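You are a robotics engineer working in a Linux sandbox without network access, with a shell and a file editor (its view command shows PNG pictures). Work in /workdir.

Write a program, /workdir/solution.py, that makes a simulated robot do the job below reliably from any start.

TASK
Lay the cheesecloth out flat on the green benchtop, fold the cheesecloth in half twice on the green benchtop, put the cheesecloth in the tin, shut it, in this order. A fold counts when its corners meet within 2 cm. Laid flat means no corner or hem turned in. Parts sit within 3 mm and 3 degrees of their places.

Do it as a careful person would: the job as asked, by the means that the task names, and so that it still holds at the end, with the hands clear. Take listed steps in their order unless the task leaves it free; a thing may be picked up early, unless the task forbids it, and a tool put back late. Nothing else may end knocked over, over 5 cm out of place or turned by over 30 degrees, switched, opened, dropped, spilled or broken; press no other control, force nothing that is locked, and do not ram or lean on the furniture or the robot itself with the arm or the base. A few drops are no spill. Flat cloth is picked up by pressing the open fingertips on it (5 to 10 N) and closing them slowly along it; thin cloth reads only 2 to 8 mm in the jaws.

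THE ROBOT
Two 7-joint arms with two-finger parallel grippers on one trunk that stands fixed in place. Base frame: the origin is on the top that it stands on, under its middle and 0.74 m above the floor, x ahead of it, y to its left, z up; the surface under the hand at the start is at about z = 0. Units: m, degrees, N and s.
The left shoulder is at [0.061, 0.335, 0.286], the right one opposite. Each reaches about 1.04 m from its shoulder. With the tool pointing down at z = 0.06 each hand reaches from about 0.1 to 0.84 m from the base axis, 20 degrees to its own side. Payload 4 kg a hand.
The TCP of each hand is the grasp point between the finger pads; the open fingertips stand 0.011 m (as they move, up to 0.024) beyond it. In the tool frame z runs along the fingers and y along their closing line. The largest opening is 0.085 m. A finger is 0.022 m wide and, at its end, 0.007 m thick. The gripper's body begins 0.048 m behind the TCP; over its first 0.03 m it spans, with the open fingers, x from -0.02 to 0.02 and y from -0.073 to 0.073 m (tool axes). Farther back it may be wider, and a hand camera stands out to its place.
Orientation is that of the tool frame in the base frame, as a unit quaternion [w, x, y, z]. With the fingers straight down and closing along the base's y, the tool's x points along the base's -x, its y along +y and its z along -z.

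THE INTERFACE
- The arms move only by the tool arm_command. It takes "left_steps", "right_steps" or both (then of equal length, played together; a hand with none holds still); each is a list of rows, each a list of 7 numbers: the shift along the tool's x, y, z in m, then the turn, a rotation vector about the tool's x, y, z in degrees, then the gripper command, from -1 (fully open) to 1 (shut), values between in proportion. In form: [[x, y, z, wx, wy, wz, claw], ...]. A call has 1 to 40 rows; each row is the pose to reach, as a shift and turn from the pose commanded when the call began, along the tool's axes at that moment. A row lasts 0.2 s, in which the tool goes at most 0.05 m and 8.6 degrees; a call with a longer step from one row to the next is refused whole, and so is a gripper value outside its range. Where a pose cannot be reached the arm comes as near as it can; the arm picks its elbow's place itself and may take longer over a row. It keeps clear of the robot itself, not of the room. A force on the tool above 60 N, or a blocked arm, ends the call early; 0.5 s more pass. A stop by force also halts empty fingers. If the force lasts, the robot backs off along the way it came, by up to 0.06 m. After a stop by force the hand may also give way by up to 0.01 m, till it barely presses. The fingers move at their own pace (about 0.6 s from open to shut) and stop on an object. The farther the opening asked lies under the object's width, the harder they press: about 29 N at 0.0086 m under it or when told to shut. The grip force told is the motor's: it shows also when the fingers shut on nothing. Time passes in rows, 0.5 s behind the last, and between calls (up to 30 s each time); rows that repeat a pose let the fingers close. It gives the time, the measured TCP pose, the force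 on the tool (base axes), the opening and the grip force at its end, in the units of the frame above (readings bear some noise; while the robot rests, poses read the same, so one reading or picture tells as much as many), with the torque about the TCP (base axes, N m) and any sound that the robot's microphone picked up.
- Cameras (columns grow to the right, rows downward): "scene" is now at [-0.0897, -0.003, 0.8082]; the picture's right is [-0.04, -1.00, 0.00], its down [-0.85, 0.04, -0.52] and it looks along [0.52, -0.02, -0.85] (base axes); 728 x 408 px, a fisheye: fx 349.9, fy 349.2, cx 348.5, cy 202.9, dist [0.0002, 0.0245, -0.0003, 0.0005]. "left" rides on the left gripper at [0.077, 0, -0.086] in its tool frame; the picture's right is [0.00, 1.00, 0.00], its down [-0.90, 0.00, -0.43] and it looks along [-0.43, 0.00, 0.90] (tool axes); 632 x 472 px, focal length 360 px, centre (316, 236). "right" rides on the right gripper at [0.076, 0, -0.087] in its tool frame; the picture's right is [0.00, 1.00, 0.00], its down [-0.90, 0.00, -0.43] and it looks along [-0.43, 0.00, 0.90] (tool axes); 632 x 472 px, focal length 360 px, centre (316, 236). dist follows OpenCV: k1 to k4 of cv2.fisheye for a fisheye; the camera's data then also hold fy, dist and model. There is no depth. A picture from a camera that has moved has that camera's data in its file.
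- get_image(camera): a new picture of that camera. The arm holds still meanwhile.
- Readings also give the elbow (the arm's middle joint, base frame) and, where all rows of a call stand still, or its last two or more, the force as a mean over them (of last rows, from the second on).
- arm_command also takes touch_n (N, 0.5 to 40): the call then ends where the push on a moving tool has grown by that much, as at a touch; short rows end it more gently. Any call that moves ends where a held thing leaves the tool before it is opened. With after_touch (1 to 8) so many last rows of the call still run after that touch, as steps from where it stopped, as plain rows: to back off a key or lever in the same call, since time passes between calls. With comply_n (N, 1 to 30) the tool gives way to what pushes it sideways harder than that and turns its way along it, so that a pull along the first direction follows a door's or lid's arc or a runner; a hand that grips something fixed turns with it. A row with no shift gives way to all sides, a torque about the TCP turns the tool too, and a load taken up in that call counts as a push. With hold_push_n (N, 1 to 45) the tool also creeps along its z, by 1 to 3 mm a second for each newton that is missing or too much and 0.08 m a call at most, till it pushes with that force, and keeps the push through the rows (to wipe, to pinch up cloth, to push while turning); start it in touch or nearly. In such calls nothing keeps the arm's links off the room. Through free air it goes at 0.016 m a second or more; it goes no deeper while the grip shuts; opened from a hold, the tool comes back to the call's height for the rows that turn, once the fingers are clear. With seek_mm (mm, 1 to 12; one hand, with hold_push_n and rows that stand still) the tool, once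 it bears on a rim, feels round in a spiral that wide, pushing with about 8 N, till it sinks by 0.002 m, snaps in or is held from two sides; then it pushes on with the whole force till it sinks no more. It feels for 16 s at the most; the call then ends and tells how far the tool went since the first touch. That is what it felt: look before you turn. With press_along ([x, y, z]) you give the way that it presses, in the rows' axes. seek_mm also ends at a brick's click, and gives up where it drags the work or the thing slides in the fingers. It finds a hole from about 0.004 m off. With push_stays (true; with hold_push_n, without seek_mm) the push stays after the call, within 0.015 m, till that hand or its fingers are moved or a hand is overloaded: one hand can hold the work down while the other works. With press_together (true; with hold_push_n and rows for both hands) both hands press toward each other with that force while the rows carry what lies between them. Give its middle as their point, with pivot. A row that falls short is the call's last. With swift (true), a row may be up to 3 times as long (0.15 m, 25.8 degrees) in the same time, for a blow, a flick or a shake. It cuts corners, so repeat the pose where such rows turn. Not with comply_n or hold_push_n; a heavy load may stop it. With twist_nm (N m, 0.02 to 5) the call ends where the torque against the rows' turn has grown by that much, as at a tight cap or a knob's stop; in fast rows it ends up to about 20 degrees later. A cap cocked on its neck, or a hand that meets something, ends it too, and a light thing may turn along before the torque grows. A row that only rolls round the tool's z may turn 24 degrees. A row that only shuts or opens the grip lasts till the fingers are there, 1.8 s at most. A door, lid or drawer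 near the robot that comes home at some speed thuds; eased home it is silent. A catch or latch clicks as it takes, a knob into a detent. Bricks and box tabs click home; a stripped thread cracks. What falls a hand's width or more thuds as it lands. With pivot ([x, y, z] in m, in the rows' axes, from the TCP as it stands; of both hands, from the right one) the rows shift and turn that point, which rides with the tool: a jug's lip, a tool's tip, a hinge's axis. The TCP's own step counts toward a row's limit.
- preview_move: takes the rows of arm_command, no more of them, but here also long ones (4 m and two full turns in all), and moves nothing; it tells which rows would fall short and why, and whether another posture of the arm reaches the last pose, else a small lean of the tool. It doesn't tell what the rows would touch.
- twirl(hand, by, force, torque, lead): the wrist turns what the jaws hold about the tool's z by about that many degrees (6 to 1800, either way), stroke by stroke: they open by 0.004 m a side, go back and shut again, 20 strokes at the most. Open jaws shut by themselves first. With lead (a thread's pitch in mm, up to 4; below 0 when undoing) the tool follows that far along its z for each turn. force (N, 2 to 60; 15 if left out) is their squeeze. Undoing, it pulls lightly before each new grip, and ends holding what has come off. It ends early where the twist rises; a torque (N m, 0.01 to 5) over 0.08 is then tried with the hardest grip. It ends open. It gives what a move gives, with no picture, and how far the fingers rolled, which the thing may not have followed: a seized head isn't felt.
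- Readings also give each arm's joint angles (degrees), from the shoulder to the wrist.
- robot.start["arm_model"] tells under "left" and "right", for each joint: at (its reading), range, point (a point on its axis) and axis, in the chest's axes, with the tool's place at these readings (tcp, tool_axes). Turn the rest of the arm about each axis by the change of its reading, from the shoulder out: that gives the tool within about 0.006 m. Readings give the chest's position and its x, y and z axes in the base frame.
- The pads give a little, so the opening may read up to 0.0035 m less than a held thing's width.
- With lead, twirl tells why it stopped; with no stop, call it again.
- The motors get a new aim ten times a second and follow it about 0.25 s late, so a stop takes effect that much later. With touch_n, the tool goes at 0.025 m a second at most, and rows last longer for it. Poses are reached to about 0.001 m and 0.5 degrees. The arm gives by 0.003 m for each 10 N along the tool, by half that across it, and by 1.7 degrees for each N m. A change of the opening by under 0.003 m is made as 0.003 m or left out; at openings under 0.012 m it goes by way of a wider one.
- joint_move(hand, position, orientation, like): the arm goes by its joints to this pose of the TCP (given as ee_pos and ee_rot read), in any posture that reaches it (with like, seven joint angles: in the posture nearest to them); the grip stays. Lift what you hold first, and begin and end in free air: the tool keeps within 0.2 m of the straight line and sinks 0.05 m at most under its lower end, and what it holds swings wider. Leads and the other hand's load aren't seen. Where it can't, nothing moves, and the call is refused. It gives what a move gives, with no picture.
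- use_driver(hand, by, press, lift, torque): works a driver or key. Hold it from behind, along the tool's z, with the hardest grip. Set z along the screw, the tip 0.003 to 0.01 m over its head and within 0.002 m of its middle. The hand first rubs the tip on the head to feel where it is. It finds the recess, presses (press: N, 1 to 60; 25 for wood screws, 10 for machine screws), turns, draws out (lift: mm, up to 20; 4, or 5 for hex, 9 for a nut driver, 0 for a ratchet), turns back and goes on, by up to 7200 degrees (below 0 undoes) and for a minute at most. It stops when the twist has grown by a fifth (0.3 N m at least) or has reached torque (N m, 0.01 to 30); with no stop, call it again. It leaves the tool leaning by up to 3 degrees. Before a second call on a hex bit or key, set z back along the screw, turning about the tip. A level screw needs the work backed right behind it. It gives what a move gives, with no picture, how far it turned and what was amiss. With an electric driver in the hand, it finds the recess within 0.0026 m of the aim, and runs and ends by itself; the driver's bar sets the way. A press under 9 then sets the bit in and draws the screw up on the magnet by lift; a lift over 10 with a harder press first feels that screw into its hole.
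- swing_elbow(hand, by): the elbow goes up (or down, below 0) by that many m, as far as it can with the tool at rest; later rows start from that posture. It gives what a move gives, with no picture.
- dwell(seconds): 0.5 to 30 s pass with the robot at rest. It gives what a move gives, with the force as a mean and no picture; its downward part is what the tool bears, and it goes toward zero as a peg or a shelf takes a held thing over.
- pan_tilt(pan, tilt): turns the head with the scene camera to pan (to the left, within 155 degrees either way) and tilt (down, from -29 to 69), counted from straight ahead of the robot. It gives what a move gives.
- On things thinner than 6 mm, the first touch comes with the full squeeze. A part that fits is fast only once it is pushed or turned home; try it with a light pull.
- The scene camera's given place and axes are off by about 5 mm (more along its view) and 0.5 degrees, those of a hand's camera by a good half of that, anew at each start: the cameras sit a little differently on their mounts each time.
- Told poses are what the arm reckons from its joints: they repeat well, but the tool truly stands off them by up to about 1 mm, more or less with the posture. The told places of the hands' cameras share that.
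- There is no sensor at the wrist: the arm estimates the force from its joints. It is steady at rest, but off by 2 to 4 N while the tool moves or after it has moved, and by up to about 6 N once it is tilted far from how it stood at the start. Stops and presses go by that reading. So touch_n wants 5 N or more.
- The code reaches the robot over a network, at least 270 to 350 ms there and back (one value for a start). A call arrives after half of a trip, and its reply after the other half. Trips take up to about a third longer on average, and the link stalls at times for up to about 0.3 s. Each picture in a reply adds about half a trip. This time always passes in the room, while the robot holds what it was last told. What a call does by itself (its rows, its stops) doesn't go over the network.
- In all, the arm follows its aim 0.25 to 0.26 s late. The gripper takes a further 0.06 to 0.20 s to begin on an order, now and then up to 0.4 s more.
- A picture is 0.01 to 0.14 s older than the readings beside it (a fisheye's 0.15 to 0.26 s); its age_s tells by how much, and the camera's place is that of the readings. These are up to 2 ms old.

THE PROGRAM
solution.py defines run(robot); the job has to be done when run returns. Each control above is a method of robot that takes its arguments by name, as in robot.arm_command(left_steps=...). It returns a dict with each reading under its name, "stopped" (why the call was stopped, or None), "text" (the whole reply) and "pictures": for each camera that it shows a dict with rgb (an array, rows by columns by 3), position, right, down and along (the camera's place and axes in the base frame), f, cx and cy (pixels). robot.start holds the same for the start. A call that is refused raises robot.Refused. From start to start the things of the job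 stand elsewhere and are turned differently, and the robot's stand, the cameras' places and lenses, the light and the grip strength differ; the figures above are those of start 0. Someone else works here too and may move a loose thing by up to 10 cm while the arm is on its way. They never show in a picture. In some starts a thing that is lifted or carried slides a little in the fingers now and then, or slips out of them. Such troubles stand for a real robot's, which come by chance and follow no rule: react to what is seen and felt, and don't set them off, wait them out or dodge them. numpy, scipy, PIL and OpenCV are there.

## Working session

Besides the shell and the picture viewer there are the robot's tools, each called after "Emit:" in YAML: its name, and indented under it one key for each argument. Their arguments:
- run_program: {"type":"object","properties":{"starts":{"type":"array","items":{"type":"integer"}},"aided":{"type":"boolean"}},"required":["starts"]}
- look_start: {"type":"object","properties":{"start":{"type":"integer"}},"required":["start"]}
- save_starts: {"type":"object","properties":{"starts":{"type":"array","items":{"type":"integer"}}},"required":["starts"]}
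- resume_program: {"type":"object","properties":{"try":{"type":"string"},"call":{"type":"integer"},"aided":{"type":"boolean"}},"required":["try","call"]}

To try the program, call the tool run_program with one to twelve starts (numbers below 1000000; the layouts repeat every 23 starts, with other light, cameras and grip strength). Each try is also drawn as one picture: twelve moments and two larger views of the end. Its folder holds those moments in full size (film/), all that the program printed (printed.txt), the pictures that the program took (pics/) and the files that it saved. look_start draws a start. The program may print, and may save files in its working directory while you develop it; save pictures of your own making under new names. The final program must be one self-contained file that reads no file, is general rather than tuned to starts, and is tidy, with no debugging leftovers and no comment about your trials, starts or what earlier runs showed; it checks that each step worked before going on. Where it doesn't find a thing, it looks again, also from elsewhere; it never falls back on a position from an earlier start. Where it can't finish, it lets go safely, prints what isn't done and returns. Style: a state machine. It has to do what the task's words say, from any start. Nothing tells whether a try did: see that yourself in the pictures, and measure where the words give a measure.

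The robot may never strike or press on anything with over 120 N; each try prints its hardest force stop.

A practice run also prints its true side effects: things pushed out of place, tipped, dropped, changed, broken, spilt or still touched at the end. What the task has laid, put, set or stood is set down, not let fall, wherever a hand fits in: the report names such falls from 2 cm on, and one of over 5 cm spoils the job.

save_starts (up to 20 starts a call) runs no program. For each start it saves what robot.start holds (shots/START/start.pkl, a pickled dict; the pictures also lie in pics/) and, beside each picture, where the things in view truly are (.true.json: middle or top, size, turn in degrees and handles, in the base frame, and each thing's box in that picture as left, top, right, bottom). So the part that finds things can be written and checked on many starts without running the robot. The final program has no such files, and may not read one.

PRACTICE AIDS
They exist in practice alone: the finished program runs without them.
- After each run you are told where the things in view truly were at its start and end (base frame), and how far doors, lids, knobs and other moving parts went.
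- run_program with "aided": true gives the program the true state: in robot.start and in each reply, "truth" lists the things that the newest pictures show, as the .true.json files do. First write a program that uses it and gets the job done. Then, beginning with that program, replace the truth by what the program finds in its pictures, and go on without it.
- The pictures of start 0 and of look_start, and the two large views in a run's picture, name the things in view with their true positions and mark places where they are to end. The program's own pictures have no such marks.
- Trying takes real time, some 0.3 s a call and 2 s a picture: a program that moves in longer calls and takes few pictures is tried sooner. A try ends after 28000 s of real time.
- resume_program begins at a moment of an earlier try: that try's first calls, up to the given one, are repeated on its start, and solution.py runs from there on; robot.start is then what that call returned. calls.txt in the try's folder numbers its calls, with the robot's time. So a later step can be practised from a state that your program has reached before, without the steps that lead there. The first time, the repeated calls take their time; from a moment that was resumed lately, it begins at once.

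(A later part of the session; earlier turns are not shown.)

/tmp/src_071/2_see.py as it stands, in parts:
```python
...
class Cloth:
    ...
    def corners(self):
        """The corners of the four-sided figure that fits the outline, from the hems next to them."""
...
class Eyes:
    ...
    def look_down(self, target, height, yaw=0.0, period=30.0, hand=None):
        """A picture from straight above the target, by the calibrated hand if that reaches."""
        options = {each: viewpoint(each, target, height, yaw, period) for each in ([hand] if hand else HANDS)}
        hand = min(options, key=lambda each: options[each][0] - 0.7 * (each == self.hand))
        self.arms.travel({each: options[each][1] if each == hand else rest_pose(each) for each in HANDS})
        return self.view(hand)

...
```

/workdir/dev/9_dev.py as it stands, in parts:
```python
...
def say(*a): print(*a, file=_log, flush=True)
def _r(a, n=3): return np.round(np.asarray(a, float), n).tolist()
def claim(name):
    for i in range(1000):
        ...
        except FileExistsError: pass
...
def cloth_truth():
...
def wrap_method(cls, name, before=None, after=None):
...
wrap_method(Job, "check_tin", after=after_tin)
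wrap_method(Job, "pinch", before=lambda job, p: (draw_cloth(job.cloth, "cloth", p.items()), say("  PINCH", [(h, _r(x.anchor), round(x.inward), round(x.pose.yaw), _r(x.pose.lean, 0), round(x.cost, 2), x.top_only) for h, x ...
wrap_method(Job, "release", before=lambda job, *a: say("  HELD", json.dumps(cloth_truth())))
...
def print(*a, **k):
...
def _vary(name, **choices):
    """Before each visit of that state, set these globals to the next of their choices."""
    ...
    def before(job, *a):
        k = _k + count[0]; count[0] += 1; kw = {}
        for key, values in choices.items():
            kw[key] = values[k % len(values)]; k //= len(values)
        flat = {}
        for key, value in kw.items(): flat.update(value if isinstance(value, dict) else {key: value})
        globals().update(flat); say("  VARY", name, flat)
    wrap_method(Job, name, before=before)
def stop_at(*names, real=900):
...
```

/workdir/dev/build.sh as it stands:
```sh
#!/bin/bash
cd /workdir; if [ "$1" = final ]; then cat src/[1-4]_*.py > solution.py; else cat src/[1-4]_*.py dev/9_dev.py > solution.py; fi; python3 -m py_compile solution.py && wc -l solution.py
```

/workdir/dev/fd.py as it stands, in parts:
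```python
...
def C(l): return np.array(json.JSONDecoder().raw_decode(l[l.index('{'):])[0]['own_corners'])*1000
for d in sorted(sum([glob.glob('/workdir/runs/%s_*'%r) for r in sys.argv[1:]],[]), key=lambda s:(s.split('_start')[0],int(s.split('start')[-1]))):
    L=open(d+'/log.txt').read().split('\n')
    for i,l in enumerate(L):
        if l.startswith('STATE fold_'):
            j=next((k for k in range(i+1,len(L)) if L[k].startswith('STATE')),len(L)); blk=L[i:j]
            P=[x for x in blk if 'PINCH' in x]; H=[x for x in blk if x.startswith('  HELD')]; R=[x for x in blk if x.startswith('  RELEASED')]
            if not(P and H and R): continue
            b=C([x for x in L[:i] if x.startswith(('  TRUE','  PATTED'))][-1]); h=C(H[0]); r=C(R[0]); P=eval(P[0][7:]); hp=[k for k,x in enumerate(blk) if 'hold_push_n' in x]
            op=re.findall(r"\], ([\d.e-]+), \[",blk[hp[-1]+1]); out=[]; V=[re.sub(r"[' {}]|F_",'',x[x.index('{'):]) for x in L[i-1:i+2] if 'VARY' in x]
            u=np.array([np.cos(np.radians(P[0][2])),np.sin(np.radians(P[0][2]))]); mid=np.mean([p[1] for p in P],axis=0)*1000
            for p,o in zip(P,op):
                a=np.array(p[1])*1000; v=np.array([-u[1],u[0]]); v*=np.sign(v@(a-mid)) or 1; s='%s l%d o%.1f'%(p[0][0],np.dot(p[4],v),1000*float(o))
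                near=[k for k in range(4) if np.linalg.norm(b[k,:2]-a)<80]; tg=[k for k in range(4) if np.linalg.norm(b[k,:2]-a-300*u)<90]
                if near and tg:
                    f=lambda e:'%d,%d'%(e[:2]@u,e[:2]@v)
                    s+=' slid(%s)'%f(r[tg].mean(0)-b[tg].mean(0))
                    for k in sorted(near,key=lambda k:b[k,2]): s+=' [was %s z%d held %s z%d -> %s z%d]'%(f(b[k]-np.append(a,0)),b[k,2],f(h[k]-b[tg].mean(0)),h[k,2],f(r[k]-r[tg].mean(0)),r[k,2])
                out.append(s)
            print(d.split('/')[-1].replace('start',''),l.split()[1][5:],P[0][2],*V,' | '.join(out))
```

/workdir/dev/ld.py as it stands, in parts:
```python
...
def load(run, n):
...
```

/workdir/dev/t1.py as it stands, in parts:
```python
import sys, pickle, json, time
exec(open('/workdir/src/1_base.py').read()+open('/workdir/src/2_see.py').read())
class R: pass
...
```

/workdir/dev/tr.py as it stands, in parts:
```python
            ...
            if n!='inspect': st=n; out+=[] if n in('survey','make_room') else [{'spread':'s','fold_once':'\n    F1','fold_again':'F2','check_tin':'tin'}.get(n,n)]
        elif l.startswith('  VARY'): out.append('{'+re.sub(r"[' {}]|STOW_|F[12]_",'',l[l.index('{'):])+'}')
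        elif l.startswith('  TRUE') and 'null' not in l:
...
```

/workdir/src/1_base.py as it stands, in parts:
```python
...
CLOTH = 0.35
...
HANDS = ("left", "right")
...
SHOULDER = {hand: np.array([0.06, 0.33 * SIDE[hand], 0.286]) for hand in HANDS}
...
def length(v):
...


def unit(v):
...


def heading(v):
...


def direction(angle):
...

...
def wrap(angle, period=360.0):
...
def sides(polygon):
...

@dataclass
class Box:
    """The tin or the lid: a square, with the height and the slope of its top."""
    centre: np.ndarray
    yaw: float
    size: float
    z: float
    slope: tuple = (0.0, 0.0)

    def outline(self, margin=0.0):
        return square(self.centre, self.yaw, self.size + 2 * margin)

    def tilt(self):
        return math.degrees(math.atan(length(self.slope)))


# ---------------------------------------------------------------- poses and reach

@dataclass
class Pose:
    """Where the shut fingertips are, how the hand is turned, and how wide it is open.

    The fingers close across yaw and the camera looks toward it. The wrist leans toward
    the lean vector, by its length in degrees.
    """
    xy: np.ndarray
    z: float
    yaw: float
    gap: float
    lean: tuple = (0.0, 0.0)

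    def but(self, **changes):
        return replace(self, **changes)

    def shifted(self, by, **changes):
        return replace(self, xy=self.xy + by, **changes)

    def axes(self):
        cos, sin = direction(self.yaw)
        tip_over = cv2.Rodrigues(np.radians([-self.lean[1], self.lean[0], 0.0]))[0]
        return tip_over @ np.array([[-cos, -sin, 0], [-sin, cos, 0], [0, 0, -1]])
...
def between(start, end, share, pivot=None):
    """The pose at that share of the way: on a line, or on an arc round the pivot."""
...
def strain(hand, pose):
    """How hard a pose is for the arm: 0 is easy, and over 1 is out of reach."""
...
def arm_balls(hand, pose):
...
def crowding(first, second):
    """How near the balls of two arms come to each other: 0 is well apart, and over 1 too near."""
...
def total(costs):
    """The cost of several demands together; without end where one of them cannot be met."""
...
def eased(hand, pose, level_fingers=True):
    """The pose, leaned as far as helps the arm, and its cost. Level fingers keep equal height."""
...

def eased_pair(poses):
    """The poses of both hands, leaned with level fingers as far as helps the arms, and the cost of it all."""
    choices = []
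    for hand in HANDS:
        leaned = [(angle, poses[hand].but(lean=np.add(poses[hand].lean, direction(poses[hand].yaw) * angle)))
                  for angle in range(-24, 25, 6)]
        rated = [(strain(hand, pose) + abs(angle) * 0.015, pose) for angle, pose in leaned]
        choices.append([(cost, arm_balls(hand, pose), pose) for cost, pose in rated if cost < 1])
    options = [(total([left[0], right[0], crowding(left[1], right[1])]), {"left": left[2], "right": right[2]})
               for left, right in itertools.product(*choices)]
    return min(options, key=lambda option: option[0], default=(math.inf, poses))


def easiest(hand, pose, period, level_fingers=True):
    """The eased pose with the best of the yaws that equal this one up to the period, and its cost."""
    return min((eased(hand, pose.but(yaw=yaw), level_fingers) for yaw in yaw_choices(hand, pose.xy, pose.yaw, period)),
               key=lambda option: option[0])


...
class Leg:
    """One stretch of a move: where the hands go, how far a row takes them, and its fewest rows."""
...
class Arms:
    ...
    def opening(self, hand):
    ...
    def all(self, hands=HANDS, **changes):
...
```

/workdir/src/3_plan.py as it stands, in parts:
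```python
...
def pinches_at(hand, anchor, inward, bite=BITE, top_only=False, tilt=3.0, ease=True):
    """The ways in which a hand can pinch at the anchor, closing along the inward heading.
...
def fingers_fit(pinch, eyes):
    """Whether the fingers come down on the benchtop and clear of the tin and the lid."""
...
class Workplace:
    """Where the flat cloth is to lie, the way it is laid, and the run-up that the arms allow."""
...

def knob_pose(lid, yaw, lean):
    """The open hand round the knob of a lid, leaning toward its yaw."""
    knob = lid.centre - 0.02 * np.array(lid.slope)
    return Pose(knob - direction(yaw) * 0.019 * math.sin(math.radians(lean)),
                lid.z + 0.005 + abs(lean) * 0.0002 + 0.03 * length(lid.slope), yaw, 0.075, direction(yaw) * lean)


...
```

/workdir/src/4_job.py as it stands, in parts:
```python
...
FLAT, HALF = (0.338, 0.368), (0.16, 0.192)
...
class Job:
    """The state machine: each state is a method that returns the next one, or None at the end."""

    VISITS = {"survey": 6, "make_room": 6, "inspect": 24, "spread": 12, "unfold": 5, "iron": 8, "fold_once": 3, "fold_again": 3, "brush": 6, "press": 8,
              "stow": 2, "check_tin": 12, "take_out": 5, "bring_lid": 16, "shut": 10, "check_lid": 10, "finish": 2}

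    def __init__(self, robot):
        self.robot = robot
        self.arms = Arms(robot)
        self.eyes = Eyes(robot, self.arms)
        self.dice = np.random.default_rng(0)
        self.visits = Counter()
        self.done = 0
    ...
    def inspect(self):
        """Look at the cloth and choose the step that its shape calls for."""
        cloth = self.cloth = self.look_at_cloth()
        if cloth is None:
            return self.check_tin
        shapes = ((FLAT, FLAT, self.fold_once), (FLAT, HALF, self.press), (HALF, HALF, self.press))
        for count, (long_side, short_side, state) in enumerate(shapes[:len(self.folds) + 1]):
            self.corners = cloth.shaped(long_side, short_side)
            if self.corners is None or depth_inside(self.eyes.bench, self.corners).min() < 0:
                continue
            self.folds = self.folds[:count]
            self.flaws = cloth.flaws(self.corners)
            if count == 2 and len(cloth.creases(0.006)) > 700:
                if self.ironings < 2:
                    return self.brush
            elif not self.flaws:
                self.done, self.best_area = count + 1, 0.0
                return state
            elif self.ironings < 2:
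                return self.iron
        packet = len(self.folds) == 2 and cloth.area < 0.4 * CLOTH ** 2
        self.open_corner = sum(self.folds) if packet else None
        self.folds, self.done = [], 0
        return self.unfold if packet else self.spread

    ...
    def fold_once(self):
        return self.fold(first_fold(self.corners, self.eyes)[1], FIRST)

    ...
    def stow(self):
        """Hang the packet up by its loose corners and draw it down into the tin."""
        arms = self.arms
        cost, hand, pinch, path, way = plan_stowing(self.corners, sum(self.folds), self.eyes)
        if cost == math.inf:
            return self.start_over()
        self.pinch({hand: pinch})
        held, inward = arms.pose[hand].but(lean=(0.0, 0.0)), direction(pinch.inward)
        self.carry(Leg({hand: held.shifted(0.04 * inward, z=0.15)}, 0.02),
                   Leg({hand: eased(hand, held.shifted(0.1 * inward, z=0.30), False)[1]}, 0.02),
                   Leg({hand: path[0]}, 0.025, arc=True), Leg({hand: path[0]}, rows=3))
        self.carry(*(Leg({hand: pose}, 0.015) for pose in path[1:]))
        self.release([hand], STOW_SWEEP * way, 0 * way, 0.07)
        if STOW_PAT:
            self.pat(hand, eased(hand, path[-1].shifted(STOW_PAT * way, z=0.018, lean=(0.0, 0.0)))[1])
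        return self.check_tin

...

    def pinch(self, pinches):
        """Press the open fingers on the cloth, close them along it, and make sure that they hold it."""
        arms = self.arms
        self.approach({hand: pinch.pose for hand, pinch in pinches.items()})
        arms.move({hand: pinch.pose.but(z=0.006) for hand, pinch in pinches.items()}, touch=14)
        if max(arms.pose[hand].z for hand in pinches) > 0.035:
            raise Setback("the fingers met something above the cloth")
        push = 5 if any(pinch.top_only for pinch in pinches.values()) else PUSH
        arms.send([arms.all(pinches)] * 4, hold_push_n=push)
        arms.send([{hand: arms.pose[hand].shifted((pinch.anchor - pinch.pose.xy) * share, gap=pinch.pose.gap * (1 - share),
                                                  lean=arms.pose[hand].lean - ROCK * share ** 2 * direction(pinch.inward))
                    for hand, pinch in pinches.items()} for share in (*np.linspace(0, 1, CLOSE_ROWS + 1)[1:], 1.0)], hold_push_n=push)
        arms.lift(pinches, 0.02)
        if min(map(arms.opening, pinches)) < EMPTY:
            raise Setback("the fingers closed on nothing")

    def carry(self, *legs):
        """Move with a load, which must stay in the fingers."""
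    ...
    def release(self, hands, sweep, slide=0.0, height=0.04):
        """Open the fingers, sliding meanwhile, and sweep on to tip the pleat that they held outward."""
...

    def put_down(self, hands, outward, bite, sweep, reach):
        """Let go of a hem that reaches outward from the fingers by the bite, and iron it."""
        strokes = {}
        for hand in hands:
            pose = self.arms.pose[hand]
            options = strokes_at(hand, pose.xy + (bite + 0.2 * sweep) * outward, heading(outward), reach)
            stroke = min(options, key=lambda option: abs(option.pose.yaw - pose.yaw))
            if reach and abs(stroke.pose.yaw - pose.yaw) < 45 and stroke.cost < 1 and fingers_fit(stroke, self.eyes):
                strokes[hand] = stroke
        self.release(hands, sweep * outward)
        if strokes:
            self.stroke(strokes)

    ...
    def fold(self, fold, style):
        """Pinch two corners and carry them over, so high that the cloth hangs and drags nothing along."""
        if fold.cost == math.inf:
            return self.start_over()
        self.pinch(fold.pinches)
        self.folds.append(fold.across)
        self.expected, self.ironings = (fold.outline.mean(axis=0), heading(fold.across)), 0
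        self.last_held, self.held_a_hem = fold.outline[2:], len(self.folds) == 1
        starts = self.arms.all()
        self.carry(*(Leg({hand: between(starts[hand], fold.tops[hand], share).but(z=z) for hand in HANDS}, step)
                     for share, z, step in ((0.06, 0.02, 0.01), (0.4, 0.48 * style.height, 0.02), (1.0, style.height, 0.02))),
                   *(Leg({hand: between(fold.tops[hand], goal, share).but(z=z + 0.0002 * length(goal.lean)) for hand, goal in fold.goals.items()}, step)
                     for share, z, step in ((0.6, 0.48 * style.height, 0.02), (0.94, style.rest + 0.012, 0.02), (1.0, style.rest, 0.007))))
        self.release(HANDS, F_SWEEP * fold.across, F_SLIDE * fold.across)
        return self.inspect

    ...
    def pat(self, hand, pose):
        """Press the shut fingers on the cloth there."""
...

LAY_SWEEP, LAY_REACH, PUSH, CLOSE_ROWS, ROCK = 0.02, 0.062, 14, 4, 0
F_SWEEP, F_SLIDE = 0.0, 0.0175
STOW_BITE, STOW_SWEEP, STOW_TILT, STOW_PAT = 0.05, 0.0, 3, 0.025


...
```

```bash
cd /workdir; grep -h "  LAB" runs/073_*/log.txt | sed 's/{.*//' | awk '{k=$2; a[k]=a[k] sprintf(" %s%s:%s/%s", substr($3,1,1), ($6>0?"L"$6:""), $9, $11)} END{for(k in a) print k, a[k]}' | sort; python3 dev/fd.py 073 | cut -c1-250; grep -h CRASH -A12 runs/073_*/log.txt | head -30; grep -n "stopped" runs/073_start9/log.txt | cut -c1-250
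```

```text
0  e:2.9/0.87 l:2.3/0.20 l:3.5/1.00 l:2.5/1.00 e:3.6/1.00 l:3.2/1.00 m:6.0/1.00 m:3.0/0.69 l:3.2/1.00 m:4.7/1.00 e:7.6/1.00
1  e:3.1/1.00 l:3.2/1.00 l:4.0/1.00 e:11.2/0.67 m:2.0/0.60 l:3.5/1.00 l:2.4/1.00 l:6.3/1.00 e:5.3/1.00 m:8.1/1.00 e:2.3/1.00
2  m:2.9/0.98 l:3.7/0.96 e:3.5/1.00 e:6.5/0.93 mL5:2.0/1.00 e:3.5/1.00 l:2.4/1.00 l:3.7/1.00 e:2.4/0.24 l:3.1/0.76 mL5:5.3/1.00
3  m:1.9/1.00 e:2.1/1.00 e:2.7/1.00 m:2.5/0.98 l:2.4/1.00 e:1.6/0.98 l:2.4/1.00 l:2.2/1.00 m:2.4/0.36 l:3.7/1.00 m:2.3/1.00
4  l:2.9/1.00 e:6.4/0.62 m:8.5/1.00 m:5.1/1.00 l:3.2/1.00 m:7.2/0.82 e:3.2/1.00 e:3.3/1.00 m:4.6/1.00 l:3.7/0.82 l:4.0/1.00
5  l:2.9/1.00 m:2.3/1.00 m:2.7/1.00 l:2.5/1.00 l:4.1/1.00 m:2.4/1.00 e:3.2/1.00 e:1.9/0.60 l:3.5/1.00 e:4.3/1.00 l:8.3/0.00
6  l:3.6/1.00 m:4.4/1.00 l:6.5/1.00 l:3.6/1.00 e:2.7/1.00 l:3.2/1.00 m:3.6/1.00 m:3.7/1.00 l:2.8/1.00 e:4.3/1.00 l:4.0/0.93
073_0 once -178 margin:0.045,back:-1 l l0 o2.4 slid(-10,3) [was -25,40 z1 held -6,-12 z24 -> 12,-12 z1] | r l0 o2.4 slid(5,-4) [was -27,39 z2 held -29,-10 z23 -> -14,-5 z24]
073_1 once 180 margin:0.045,back:-1 l l0 o1.6 slid(0,1) [was -19,46 z13 held -2,5 z23 -> 1,4 z6] | r l0 o1.6 slid(1,-1) [was -19,43 z13 held -6,-7 z24 -> -1,0 z3]
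073_4 once 91 margin:0.045,back:0 l l-11 o2.5 slid(0,-1) [was -20,45 z13 held -21,-11 z13 -> -12,-7 z14] | r l5 o2.5 slid(-9,5) [was -27,45 z5 held -21,-14 z29 -> 22,-10 z8]
073_5 once -178 margin:0.02,back:-1 l l0 o1.6 slid(-3,0) [was -20,15 z14 held -13,-6 z26 -> 5,-2 z1] | r l0 o2.7 slid(23,7) [was -27,17 z1 held -1,10 z21 -> 3,-3 z25]
073_9 once -180 margin:0.02,back:-1 l l0 o2.0 slid(-1,-4) [was -25,18 z12 held -9,2 z22 -> 6,5 z2] | r l0 o2.3 slid(14,1) [was -28,17 z13 held -9,-27 z40 -> 5,-7 z1]
073_11 once 93 margin:0.045,back:0 l l0 o2.0 slid(-9,7) [was -18,42 z11 held -18,-7 z13 -> 2,-12 z17] | r l0 o2.0 slid(-3,-1) [was -23,44 z1 held 0,-13 z19 -> 19,-10 z14]
073_12 once -90 margin:0.045,back:0 l l0 o2.5 slid(-9,-2) [was -21,40 z9 held -21,-27 z25 -> 12,-16 z29] | r l0 o2.5 slid(-3,6) [was -23,39 z12 held -23,-2 z16 -> 25,-8 z14]
073_13 once -179 margin:0.02,back:-1 l l0 o2.4 slid(-1,-4) [was -28,12 z1 held -8,-9 z21 -> 17,-5 z13] | r l0 o2.0 slid(10,3) [was -21,20 z1 held -15,0 z9 -> -11,-5 z12]
073_14 once -179 margin:0.02,back:-1 l l0 o1.6 slid(-4,1) [was -21,19 z12 held -19,2 z25 -> 0,1 z3] | r l0 o1.6 slid(7,0) [was -19,18 z12 held -16,-5 z33 -> -8,1 z3]
073_17 once 92 margin:0.045,back:0 l l-11 o2.0 slid(-6,1) [was -25,39 z1 held 10,-21 z15 -> 37,-28 z9] | r l5 o2.4 slid(-3,4) [was -29,39 z13 held -34,-16 z29 -> 22,-7 z4]
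073_19 once 177 margin:0.045,back:-1 l l0 o1.9 slid(4,0) [was -22,42 z1 held -28,-22 z21 -> -12,-17 z22] | r l0 o1.5 slid(4,10) [was -21,42 z13 held 7,8 z31 -> 8,1 z1]
073_22 once -179 margin:0.045,back:-1 l l0 o1.8 slid(-6,1) [was -20,42 z12 held -6,-2 z23 -> 6,-1 z1] | r l0 o1.8 slid(3,0) [was -18,43 z13 held -10,-4 z31 -> -6,1 z3]
48:    #38 t=101.0 rows=26 {'touch_n': 6} stopped in row 16 (right hand): the force on the tool changed by as mu ('l', [0.13, 0.082, 0.394], [-0.0, -1.0, 0.0], 0.0023, [47, -6, -23]) ('r', [0.134, -0.242, 0.393], [1.0, -0.0, 0.0], 0.0023, [-2, -23, -
73:    #56 t=145.9 rows=16 {'touch_n': 6} stopped in row 5 (right hand): the force on the tool changed by as muc ('l', [0.129, 0.086, 0.393], [-1.0, -1.0, -0.0], 0.0026, [53, -8, -17]) ('r', [0.133, -0.241, 0.391], [0.0, -0.0, -0.0], 0.0026, [11, -18
167:    #119 t=290.0 rows=6 {'hold_push_n': 14} stopped in row 6 (right hand): the held thing left the tool; the comma ('r', [0.263, -0.01, 0.026], [2.0, -1.0, 4.0], 0.004, [61, 36, -2])
181:    #129 t=307.1 rows=5 {'hold_push_n': 26} stopped in row 3 (right hand): the force on the tool passed its limit  ('r', [0.236, -0.08, 0.026], [1.0, -0.0, 6.0], 0.0089, [55, 32, -2])
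```

```bash
cd /workdir; cp -r src /tmp/src_073; python3 - <<'E'
import re
p='src/1_base.py'; s=open(p).read()
a=s.index('def eased_pair'); b=s.index('def easiest(')
s=s[:a]+'''def eased_together(poses, stiffness):
    """The poses of one hand or both, leaned with level fingers as far as helps the arms, and the cost of it all.

    The stiffness is the cost of a degree of lean.
    """
    choices = []
    for hand, pose in poses.items():
        leaned = [(angle, pose.but(lean=np.add(pose.lean, direction(pose.yaw) * angle))) for angle in range(-24, 25, 6)]
        rated = [(strain(hand, each) + abs(angle) * stiffness, each) for angle, each in leaned]
        choices.append([(cost, arm_balls(hand, each), each) for cost, each in rated if cost < 1])
    options = []
    for choice in itertools.product(*choices):
        costs, balls, leaned = zip(*choice)
        options.append((total([*costs, *(crowding(*pair) for pair in itertools.combinations(balls, 2))]), dict(zip(poses, leaned))))
    return min(options, key=lambda option: option[0], default=(math.inf, poses))


'''+s[b:]
open(p,'w').write(s)

p='src/3_plan.py'; s=open(p).read()
a=s.index('@dataclass\nclass Style'); b=s.index('def knob_pose')
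s=s[:a]+'''@dataclass
class Style:
    """How a hem is taken, carried over and let go."""
    shares: tuple
    bite: float
    tilt: float
    push: float
    rock: float
    least: float
    height: float
    short: float
    aside: float
    rest: float
    slide: float
    sweep: float
    reach: float


FIRST = Style((0.06, 0.94), 0.026, 3.0, 14, 0, 0.0006, 0.165, 0.016, 0.0, 0.010, 0.0175, 0.0, 0.0)
SECOND = Style((0.45,), 0.034, 2.0, 7, 4, 0.0006, 0.06, 0.022, 0.0, 0.011, 0.0, 0.035, 0.0)
STOWING = Style((0.0,), 0.05, 3.0, 14, 0, 0.0006, 0.0, 0.0, 0.0, 0.014, 0.0, 0.02, 0.0)
STOW_SIDE, STOW_FLIP = 0, False


@dataclass
class Fold:
    """A way to fold: the pinches, the poses at the top of the arc and at its end, and where the cloth will then lie."""
    cost: float
    pinches: dict
    tops: dict
    goals: dict
    across: np.ndarray
    outline: np.ndarray


def plan_fold(corners, side, eyes, style, loose=(0.0, 0.0)):
    """The cheapest way to carry that side of the cloth over to the opposite one. Shares count from the loose end."""
    lifted, targets = corners[[side, (side + 1) % 4]], corners[[(side + 3) % 4, (side + 2) % 4]]
    across = unit(targets.mean(axis=0) - lifted.mean(axis=0))
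    best = Fold(math.inf, {}, {}, {}, across, np.vstack([(lifted + targets) / 2, targets[::-1]]))
    shares = np.array(style.shares) if (lifted[0] - lifted[1]) @ loose >= 0 else 1 - np.array(style.shares)
    anchors, goals = (ends[0] + np.outer(shares, ends[1] - ends[0]) + by
                      for ends, by in ((lifted, style.bite * across), (targets, style.aside * np.array(loose) - style.short * across)))
    for hands in itertools.permutations(HANDS, len(shares)):
        for choice in itertools.product(*(pinches_at(hand, anchor, heading(across), style.bite, tilt=style.tilt, ease=False)
                                          for hand, anchor in zip(hands, anchors))):
            pinches, cost, stations = dict(zip(hands, choice)), 0.0, []
            arrivals = {hand: Pose(goal, style.rest, pinches[hand].pose.yaw, 0.0) for hand, goal in zip(hands, goals)}
            tops = {hand: pose.but(xy=(pose.xy + pinches[hand].anchor) / 2, z=style.height) for hand, pose in arrivals.items()}
            for poses, stiffness in (({hand: pinches[hand].pose for hand in hands}, 0.035), (arrivals, 0.015), (tops, 0.015)):
                if cost < best.cost:
                    more, poses = eased_together(poses, stiffness)
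                    cost += more
                    stations.append(poses)
            if cost < best.cost:
                pinches = {hand: replace(pinch, pose=stations[0][hand]) for hand, pinch in pinches.items()}
                if all(fingers_fit(pinch, eyes) for pinch in pinches.values()):
                    best = replace(best, cost=cost, pinches=pinches, goals=stations[1], tops=stations[2])
    return best


def second_fold(corners, first, eyes):
    """The best way to fold the strip that a fold in that direction has left, and its cost with that of stowing."""
    folds = [plan_fold(corners, side, eyes, SECOND, first) for side, (a, b) in enumerate(sides(corners)) if length(b - a) < 0.75 * CLOTH]
    return min(((fold.cost + min(plan_stowing(fold.outline, [first, fold.across], eyes)[0], 9), fold) for fold in folds),
               key=lambda option: option[0])


def first_fold(corners, laid, eyes):
    """The best way to fold the flat cloth, and its cost with that of the steps after it.

    The hem that it was laid by, in that direction, is curled up and makes the neatest fold.
    """
    folds = [plan_fold(corners, side, eyes, FIRST) for side in range(4)]
    return min(((fold.cost + 1 + fold.across @ laid + (second_fold(fold.outline, fold.across, eyes)[0] if fold.cost < math.inf else 0), fold)
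                for fold in folds), key=lambda option: option[0])


def plan_stowing(corners, folds, eyes):
    """The cheapest way to hang the packet up by its loose corners and draw it down along a diagonal of the tin.

    Returns the cost, the hand, the pinch, the poses on the way down, and the direction of the diagonal.
    """
    style = STOWING
    corner, share = max(corners, key=lambda point: point @ sum(folds)), style.shares[0]
    if share:
        other = min(sorted(corners, key=lambda point: length(point - corner))[1:3], key=lambda point: -point @ folds[STOW_SIDE])
        spot, half, ways = corner + share * (other - corner), CLOTH / 4, 0
        inward = heading(corners.mean(axis=0) - (corner + other) / 2)
        steps = ((-0.012 - half, 0.24), (-0.012 - half, 0.165), (0.02 - half, 0.115), (-0.015, 0.055), (half - style.bite - 0.022, 0.025), (half - style.bite - 0.01, 0.014))
    else:
        spot, half, ways, inward = corner, CLOTH / 2 / math.sqrt(2), 45, heading(corners.mean(axis=0) - corner)
        steps = ((0.01 - half, 0.30), (0.01 - half, 0.23), (0.05 - half, 0.16), (0.0, 0.087), (half - style.bite - 0.01, 0.03), (half - style.bite + 0.005, 0.014))
    options = [(math.inf, None, None, None, None)]
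    for hand, k in itertools.product(HANDS, range(4)):
        way = direction(eyes.tin.yaw + ways + 90 * k)
        turn = wrap(heading(way if STOW_FLIP else -way) - inward)
        aside = (spot - corners.mean(axis=0)) @ direction(inward + 90) * direction(inward + turn + 90)
        for pinch in pinches_at(hand, spot + style.bite * direction(inward), inward, style.bite, tilt=style.tilt):
            if pinch.cost < 1 and fingers_fit(pinch, eyes) and length(eyes.tin.centre - SHOULDER[hand][:2]) < 0.75:
                path = [eased(hand, Pose(eyes.tin.centre + aside + ahead * way, z, pinch.pose.yaw + turn, 0.0), z < 0.1) for ahead, z in steps]
                cost = total([pinch.cost, max(cost for cost, _ in path)]) + abs(turn) / 1000
                options.append((cost, hand, pinch, [pose for _, pose in path], way))
    return min(options, key=lambda option: option[0])


'''+s[b:]
open(p,'w').write(s)

p='src/4_job.py'; s=open(p).read()
s=s.replace("first_fold(self.corners, self.eyes)[1]","first_fold(self.corners, direction(self.place.yaw), self.eyes)[1]")
s=s.replace("plan_stowing(self.corners, sum(self.folds), self.eyes)","plan_stowing(self.corners, self.folds, self.eyes)")
s=s.replace("""        self.pinch({hand: pinch})
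        held, inward = arms.pose[hand].but(lean=(0.0, 0.0)), direction(pinch.inward)
        self.carry(Leg({hand: held.shifted(0.04 * inward, z=0.15)}, 0.02),
                   Leg({hand: eased(hand, held.shifted(0.1 * inward, z=0.30), False)[1]}, 0.02),""",
"""        self.pinch({hand: pinch}, STOWING.push, STOWING.rock)
        held, inward = arms.pose[hand].but(lean=(0.0, 0.0)), direction(pinch.inward)
        self.carry(Leg({hand: held.shifted(0.04 * inward, z=path[0].z / 2)}, 0.02),
                   Leg({hand: eased(hand, held.shifted(0.1 * inward, z=path[0].z), False)[1]}, 0.02),""")
s=s.replace("""        self.release([hand], STOW_SWEEP * way, 0 * way, 0.07)
        if STOW_PAT:
            self.pat(hand, eased(hand, path[-1].shifted(STOW_PAT * way, z=0.018, lean=(0.0, 0.0)))[1])
""","""        self.release([hand], STOWING.sweep * way, 0 * way, 0.07)
""")
s=s.replace("def pinch(self, pinches):","def pinch(self, pinches, push=14, rock=0):")
s=s.replace("push = 5 if any(pinch.top_only for pinch in pinches.values()) else PUSH","push = 5 if any(pinch.top_only for pinch in pinches.values()) else push")
s=s.replace("ROCK * share","rock * share")
s=s.replace("def put_down(self, hands, outward, bite, sweep, reach):","def put_down(self, hands, outward, bite, sweep, reach, slide=0.0):")
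s=s.replace("        self.release(hands, sweep * outward)\n","        self.release(hands, sweep * outward, slide * outward)\n")
s=s.replace("        self.pinch(fold.pinches)\n","        self.pinch(fold.pinches, style.push, style.rock)\n")
s=s.replace("starts = self.arms.all()\n","starts = self.arms.all(fold.pinches)\n").replace("between(starts[hand], fold.tops[hand], share).but(z=z) for hand in HANDS}","between(starts[hand], top, share).but(z=z) for hand, top in fold.tops.items()}")
s=s.replace("self.release(HANDS, F_SWEEP * fold.across, F_SLIDE * fold.across)","self.put_down(list(fold.pinches), fold.across, style.short + 0.004, style.sweep, style.reach, style.slide)")
s=s.replace("LAY_SWEEP, LAY_REACH, PUSH, CLOSE_ROWS, ROCK = 0.02, 0.062, 14, 4, 0\nF_SWEEP, F_SLIDE = 0.0, 0.0175\nSTOW_BITE, STOW_SWEEP, STOW_TILT, STOW_PAT = 0.05, 0.0, 3, 0.025\n","LAY_SWEEP, LAY_REACH, CLOSE_ROWS = 0.02, 0.062, 4\n")
s=s.replace("((FLAT, FLAT, self.fold_once), (FLAT, HALF, self.press), (HALF, HALF, self.press))","((FLAT, FLAT, self.fold_once), (FLAT, HALF, self.fold_again), (HALF, HALF, self.stow))")
s=s.replace('"inspect": 24, "spread": 12, "unfold": 5, "iron": 8, "fold_once": 3, "fold_again": 3','"inspect": 60, "spread": 24, "unfold": 8, "iron": 20, "fold_once": 8, "fold_again": 8').replace('"stow": 2','"stow": 6')
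open(p,'w').write(s)

p='dev/9_dev.py'; s=open(p).read()
s=s.replace("before=lambda job, p: (draw_cloth","before=lambda job, p, *a: (draw_cloth")
s=s.replace("""        globals().update(flat); say("  VARY", name, flat)""","""        for key, value in flat.items():
            if key in globals(): globals()[key] = value
            else: setattr({"fold_once": FIRST, "fold_again": SECOND, "stow": STOWING}[name], key, value)
        say("  VARY", name, flat)""")
s+='''wrap_method(Job, "pinch", after=lambda job, r, p, *a: say("  OPENING", *["%.1f" % (1000 * job.arms.opening(h)) for h in p]))
def extra_view(job):
    """A second picture from over the closed side, for the checks."""
    if job.folds and job.cloth and job.cloth.area < 0.075:
        first = SPY.n
        with suppress(Setback):
            job.eyes.look_down(job.cloth.centre - 0.11 * unit(sum(job.folds)), 0.40, heading(job.folds[-1]) + (0 if len(job.folds) == 1 else 45), 180.0)
            say("  PAIR", first, SPY.n, json.dumps([_r(f) for f in job.folds]), json.dumps(cloth_truth()))
'''
open(p,'w').write(s)
p='dev/tr.py'; s=open(p).read()
s=re.sub(r'        elif "\{\'hold_push_n\': 14\}" in l.*\n',"        elif l.startswith('  OPENING') and st in('fold_once','fold_again','stow'): out.append('o'+','.join(l.split()[1:]))\n",s)
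s=s.replace("""'{'+re.sub(r"[' {}]|STOW_|F[12]_",'',l[l.index('{'):])+'}'""","""'{'+re.search(r"'tag': '(\\w+)'",l).group(1)+'}' if "'tag'" in l else ''""")
open(p,'w').write(s)
p='dev/fd.py'; s=open(p).read()
s=s.replace("""op=re.findall(r"\\], ([\\d.e-]+), \\[",blk[hp[-1]+1]); out=[]; V=[re.sub(r"[' {}]|F_",'',x[x.index('{'):]) for x in L[i-1:i+2] if 'VARY' in x]""",
"""op=[float(v)/1000 for v in [x for x in blk if 'OPENING' in x][0].split()[1:]]; out=[]; V=[re.search(r"'tag': '(\\w+)'",x).group(1) for x in L[i-1:i+2] if 'VARY' in x]
            T=[x for x in L[j:j+14] if x.startswith('  TRUE')]; r=C(T[0]) if T else r""")
s=s.replace("v*=np.sign(v@(a-mid)) or 1;","v*=np.sign(v@(a-mid)) if len(P)>1 else np.sign(v@(b[:,:2].mean(0)-a));")
s=s.replace("np.linalg.norm(b[k,:2]-a)<80]","np.linalg.norm(b[k,:2]-a)<130]").replace("np.linalg.norm(b[k,:2]-a-300*u)<90]","np.linalg.norm(b[k,:2]-a-300*u)<140]")
open(p,'w').write(s)
E
cat > dev/variant.py <<'E'
_k = claim("b74")
_vary("fold_once", A=[dict(tag="A", push=14, slide=.0175, sweep=0, reach=0, short=.016), dict(tag="B", push=14, slide=0, sweep=.02, reach=.055, short=.018), dict(tag="C", push=7, tilt=2, slide=0, sweep=.02, reach=0, short=.018)])
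_vary("fold_again", A=[dict(tag="lo", height=.06, shares=(.45,)), dict(tag="hi", height=.13, shares=(.45,)), dict(tag="lo3", height=.06, shares=(.33,)), dict(tag="hi3", height=.13, shares=(.33,))])
_s = dict(push=7, tilt=1.5, rock=4)
_vary("stow", A=[dict(tag="K", shares=(0,), bite=.05, STOW_FLIP=False, **_s), dict(tag="Cf", shares=(.45,), bite=.04, STOW_SIDE=1, STOW_FLIP=True, **_s), dict(tag="Dn", shares=(.45,), bite=.04, STOW_SIDE=0, STOW_FLIP=False, **_s),
                 dict(tag="Df", shares=(.45,), bite=.04, STOW_SIDE=0, STOW_FLIP=True, **_s), dict(tag="Cn", shares=(.45,), bite=.04, STOW_SIDE=1, STOW_FLIP=False, **_s)])
wrap_method(Job, "look_at_cloth", after=lambda job, c: (setattr(job, "cloth", c), extra_view(job)))
Job.bring_lid = Job.take_out
stop_at(real=1300)
E
sed -i 's/eased_pair/eased_together/' dev/*.py; dev/build.sh; cat > dev/t6.py <<'E'
import sys, pickle, json, time, glob, os
for f in sorted(glob.glob('/workdir/src/[1-4]_*.py')): exec(compile(open(f).read(),f,'exec'))
class R: pass
cache=pickle.load(open('/tmp/places.pkl','rb'))
def name(f,p): return {0:'toFar',90:'toL',180:'toNear',-180:'toNear',-90:'toR'}[int(round(wrap(heading(f.across)-p.yaw)/90)*90)]
def leans(f): return '' if f.cost==math.inf else ' '.join('%s(y%d l%s)'%(h[0],f.pinches[h].pose.yaw,'/'.join('%d'%length(q.lean) for q in (f.pinches[h].pose,f.tops[h],f.goals[h]))) for h in f.pinches)
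for i in map(int,sys.argv[1:]) if sys.argv[1:] else range(23):
    b,ti,li,p=cache[i]; e=R(); e.bench=b; e.tin=Box(**ti); e.lid=Box(**li); p=Workplace(**p); t0=time.time()
    c0,f=first_fold(p.outline(),direction(p.yaw),e); c,g=second_fold(f.outline,f.across,e)
    print(i,p.centre.round(2),p.yaw,'%s %.2f %s | %s %.2f %s stow %.2f'%(name(f,p),f.cost,leans(f),name(g,p),g.cost,leans(g),c-g.cost),'%.1fs'%(time.time()-t0))
STOWING.shares=(.45,); print(plan_stowing(g.outline,[f.across,g.across],e)[:2])
E
python3 dev/t6.py
```

```text
1893 solution.py
0 [ 0.42 -0.08] 0.0 toNear 0.08 r(y-270 l3/0/18) l(y-269 l3/0/0) | toL 0.00 l(y-180 l2/0/0) stow 0.03 1.1s
1 [ 0.43 -0.06] 0.0 toNear 0.03 r(y-270 l3/0/12) l(y-270 l3/0/0) | toR 0.00 l(y-180 l2/0/0) stow 0.07 1.2s
2 [ 0.3 -0. ] 0.0 toR 0.63 l(y-180 l3/0/12) r(y-180 l18/0/24) | toFar 0.03 l(y-270 l2/0/0) stow 0.01 0.5s
3 [0.36 0.06] -45.0 toNear 0.00 r(y-135 l3/0/0) l(y-315 l3/0/0) | toL 0.00 l(y-225 l2/0/0) stow 0.03 0.5s
4 [ 0.42 -0.02] 0.0 toNear 0.01 r(y-269 l3/0/6) l(y-269 l3/0/0) | toR 0.00 l(y-180 l2/0/0) stow 0.00 0.7s
5 [ 0.37 -0.06] 0.0 toNear 0.37 r(y-270 l3/0/18) l(y-270 l3/0/0) | toR 0.00 l(y-360 l2/0/0) stow 0.02 1.0s
6 [ 0.42 -0.1 ] 0.0 toNear 0.16 r(y-90 l3/0/24) l(y-270 l3/0/12) | toR 0.00 l(y-180 l2/0/0) stow 0.01 1.0s
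7 [ 0.34 -0.04] 0.0 toNear 0.74 r(y-90 l3/0/18) l(y-270 l3/0/6) | toR 0.00 l(y-360 l2/0/0) stow 0.09 0.8s
8 [0.34 0.06] -45.0 toNear 0.02 r(y-135 l3/0/6) l(y-135 l3/0/0) | toL 0.04 l(y-225 l2/0/0) stow 0.05 0.4s
9 [ 0.4  -0.06] 0.0 toNear 0.10 r(y-90 l3/0/18) l(y-270 l3/0/6) | toL 0.00 l(y-180 l2/0/0) stow 0.03 0.7s
10 [0.36 0.04] -45.0 toNear 0.02 r(y-135 l3/0/6) l(y-135 l3/0/0) | toL 0.00 l(y-224 l2/0/0) stow 0.04 0.5s
11 [0.42 0.02] 0.0 toNear 0.01 r(y-270 l3/0/0) l(y-270 l3/0/6) | toR 0.00 l(y-180 l2/0/0) stow 0.01 0.8s
12 [ 0.4  -0.04] 0.0 toNear 0.06 r(y-90 l3/0/12) l(y-89 l3/0/0) | toR 0.00 l(y-180 l2/0/0) stow 0.08 1.1s
13 [0.42 0.1 ] 0.0 toNear 0.16 r(y-90 l3/0/12) l(y-270 l3/0/24) | toL 0.00 l(y-180 l2/0/0) stow 0.01 1.0s
14 [ 0.43 -0.06] 0.0 toNear 0.03 r(y-270 l3/0/12) l(y-270 l3/0/0) | toL 0.00 l(y-180 l2/0/0) stow 0.02 1.1s
15 [ 0.42 -0.06] 0.0 toNear 0.04 r(y-270 l3/0/12) l(y-270 l3/0/0) | toL 0.00 l(y-180 l2/0/0) stow 0.03 0.8s
16 [ 0.4  -0.04] 0.0 toNear 0.06 r(y-90 l3/0/12) l(y-89 l3/0/0) | toR 0.00 l(y-180 l2/0/0) stow 0.01 0.8s
17 [ 0.43 -0.08] 0.0 toNear 0.07 r(y-270 l3/0/18) l(y-270 l3/0/0) | toL 0.00 l(y-180 l2/0/0) stow 0.02 1.1s
18 [ 0.4  -0.04] 0.0 toNear 0.06 r(y-90 l3/0/12) l(y-89 l3/0/0) | toR 0.00 l(y-180 l2/0/0) stow 0.01 1.1s
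19 [ 0.4  -0.02] 0.0 toNear 0.04 r(y-90 l3/0/12) l(y-90 l3/0/0) | toR 0.00 l(y-180 l2/0/0) stow 0.01 0.8s
20 [ 0.42 -0.06] 0.0 toNear 0.04 r(y-270 l3/0/12) l(y-270 l3/0/0) | toR 0.00 l(y-180 l2/0/0) stow 0.01 1.2s
21 [ 0.4  -0.06] 0.0 toNear 0.10 r(y-90 l3/0/18) l(y-270 l3/0/6) | toR 0.00 l(y-180 l2/0/0) stow 0.04 1.1s
22 [ 0.42 -0.06] 0.0 toNear 0.04 r(y-270 l3/0/12) l(y-270 l3/0/0) | toR 0.00 l(y-180 l2/0/0) stow 0.00 1.2s
(0.004, 'left')
```

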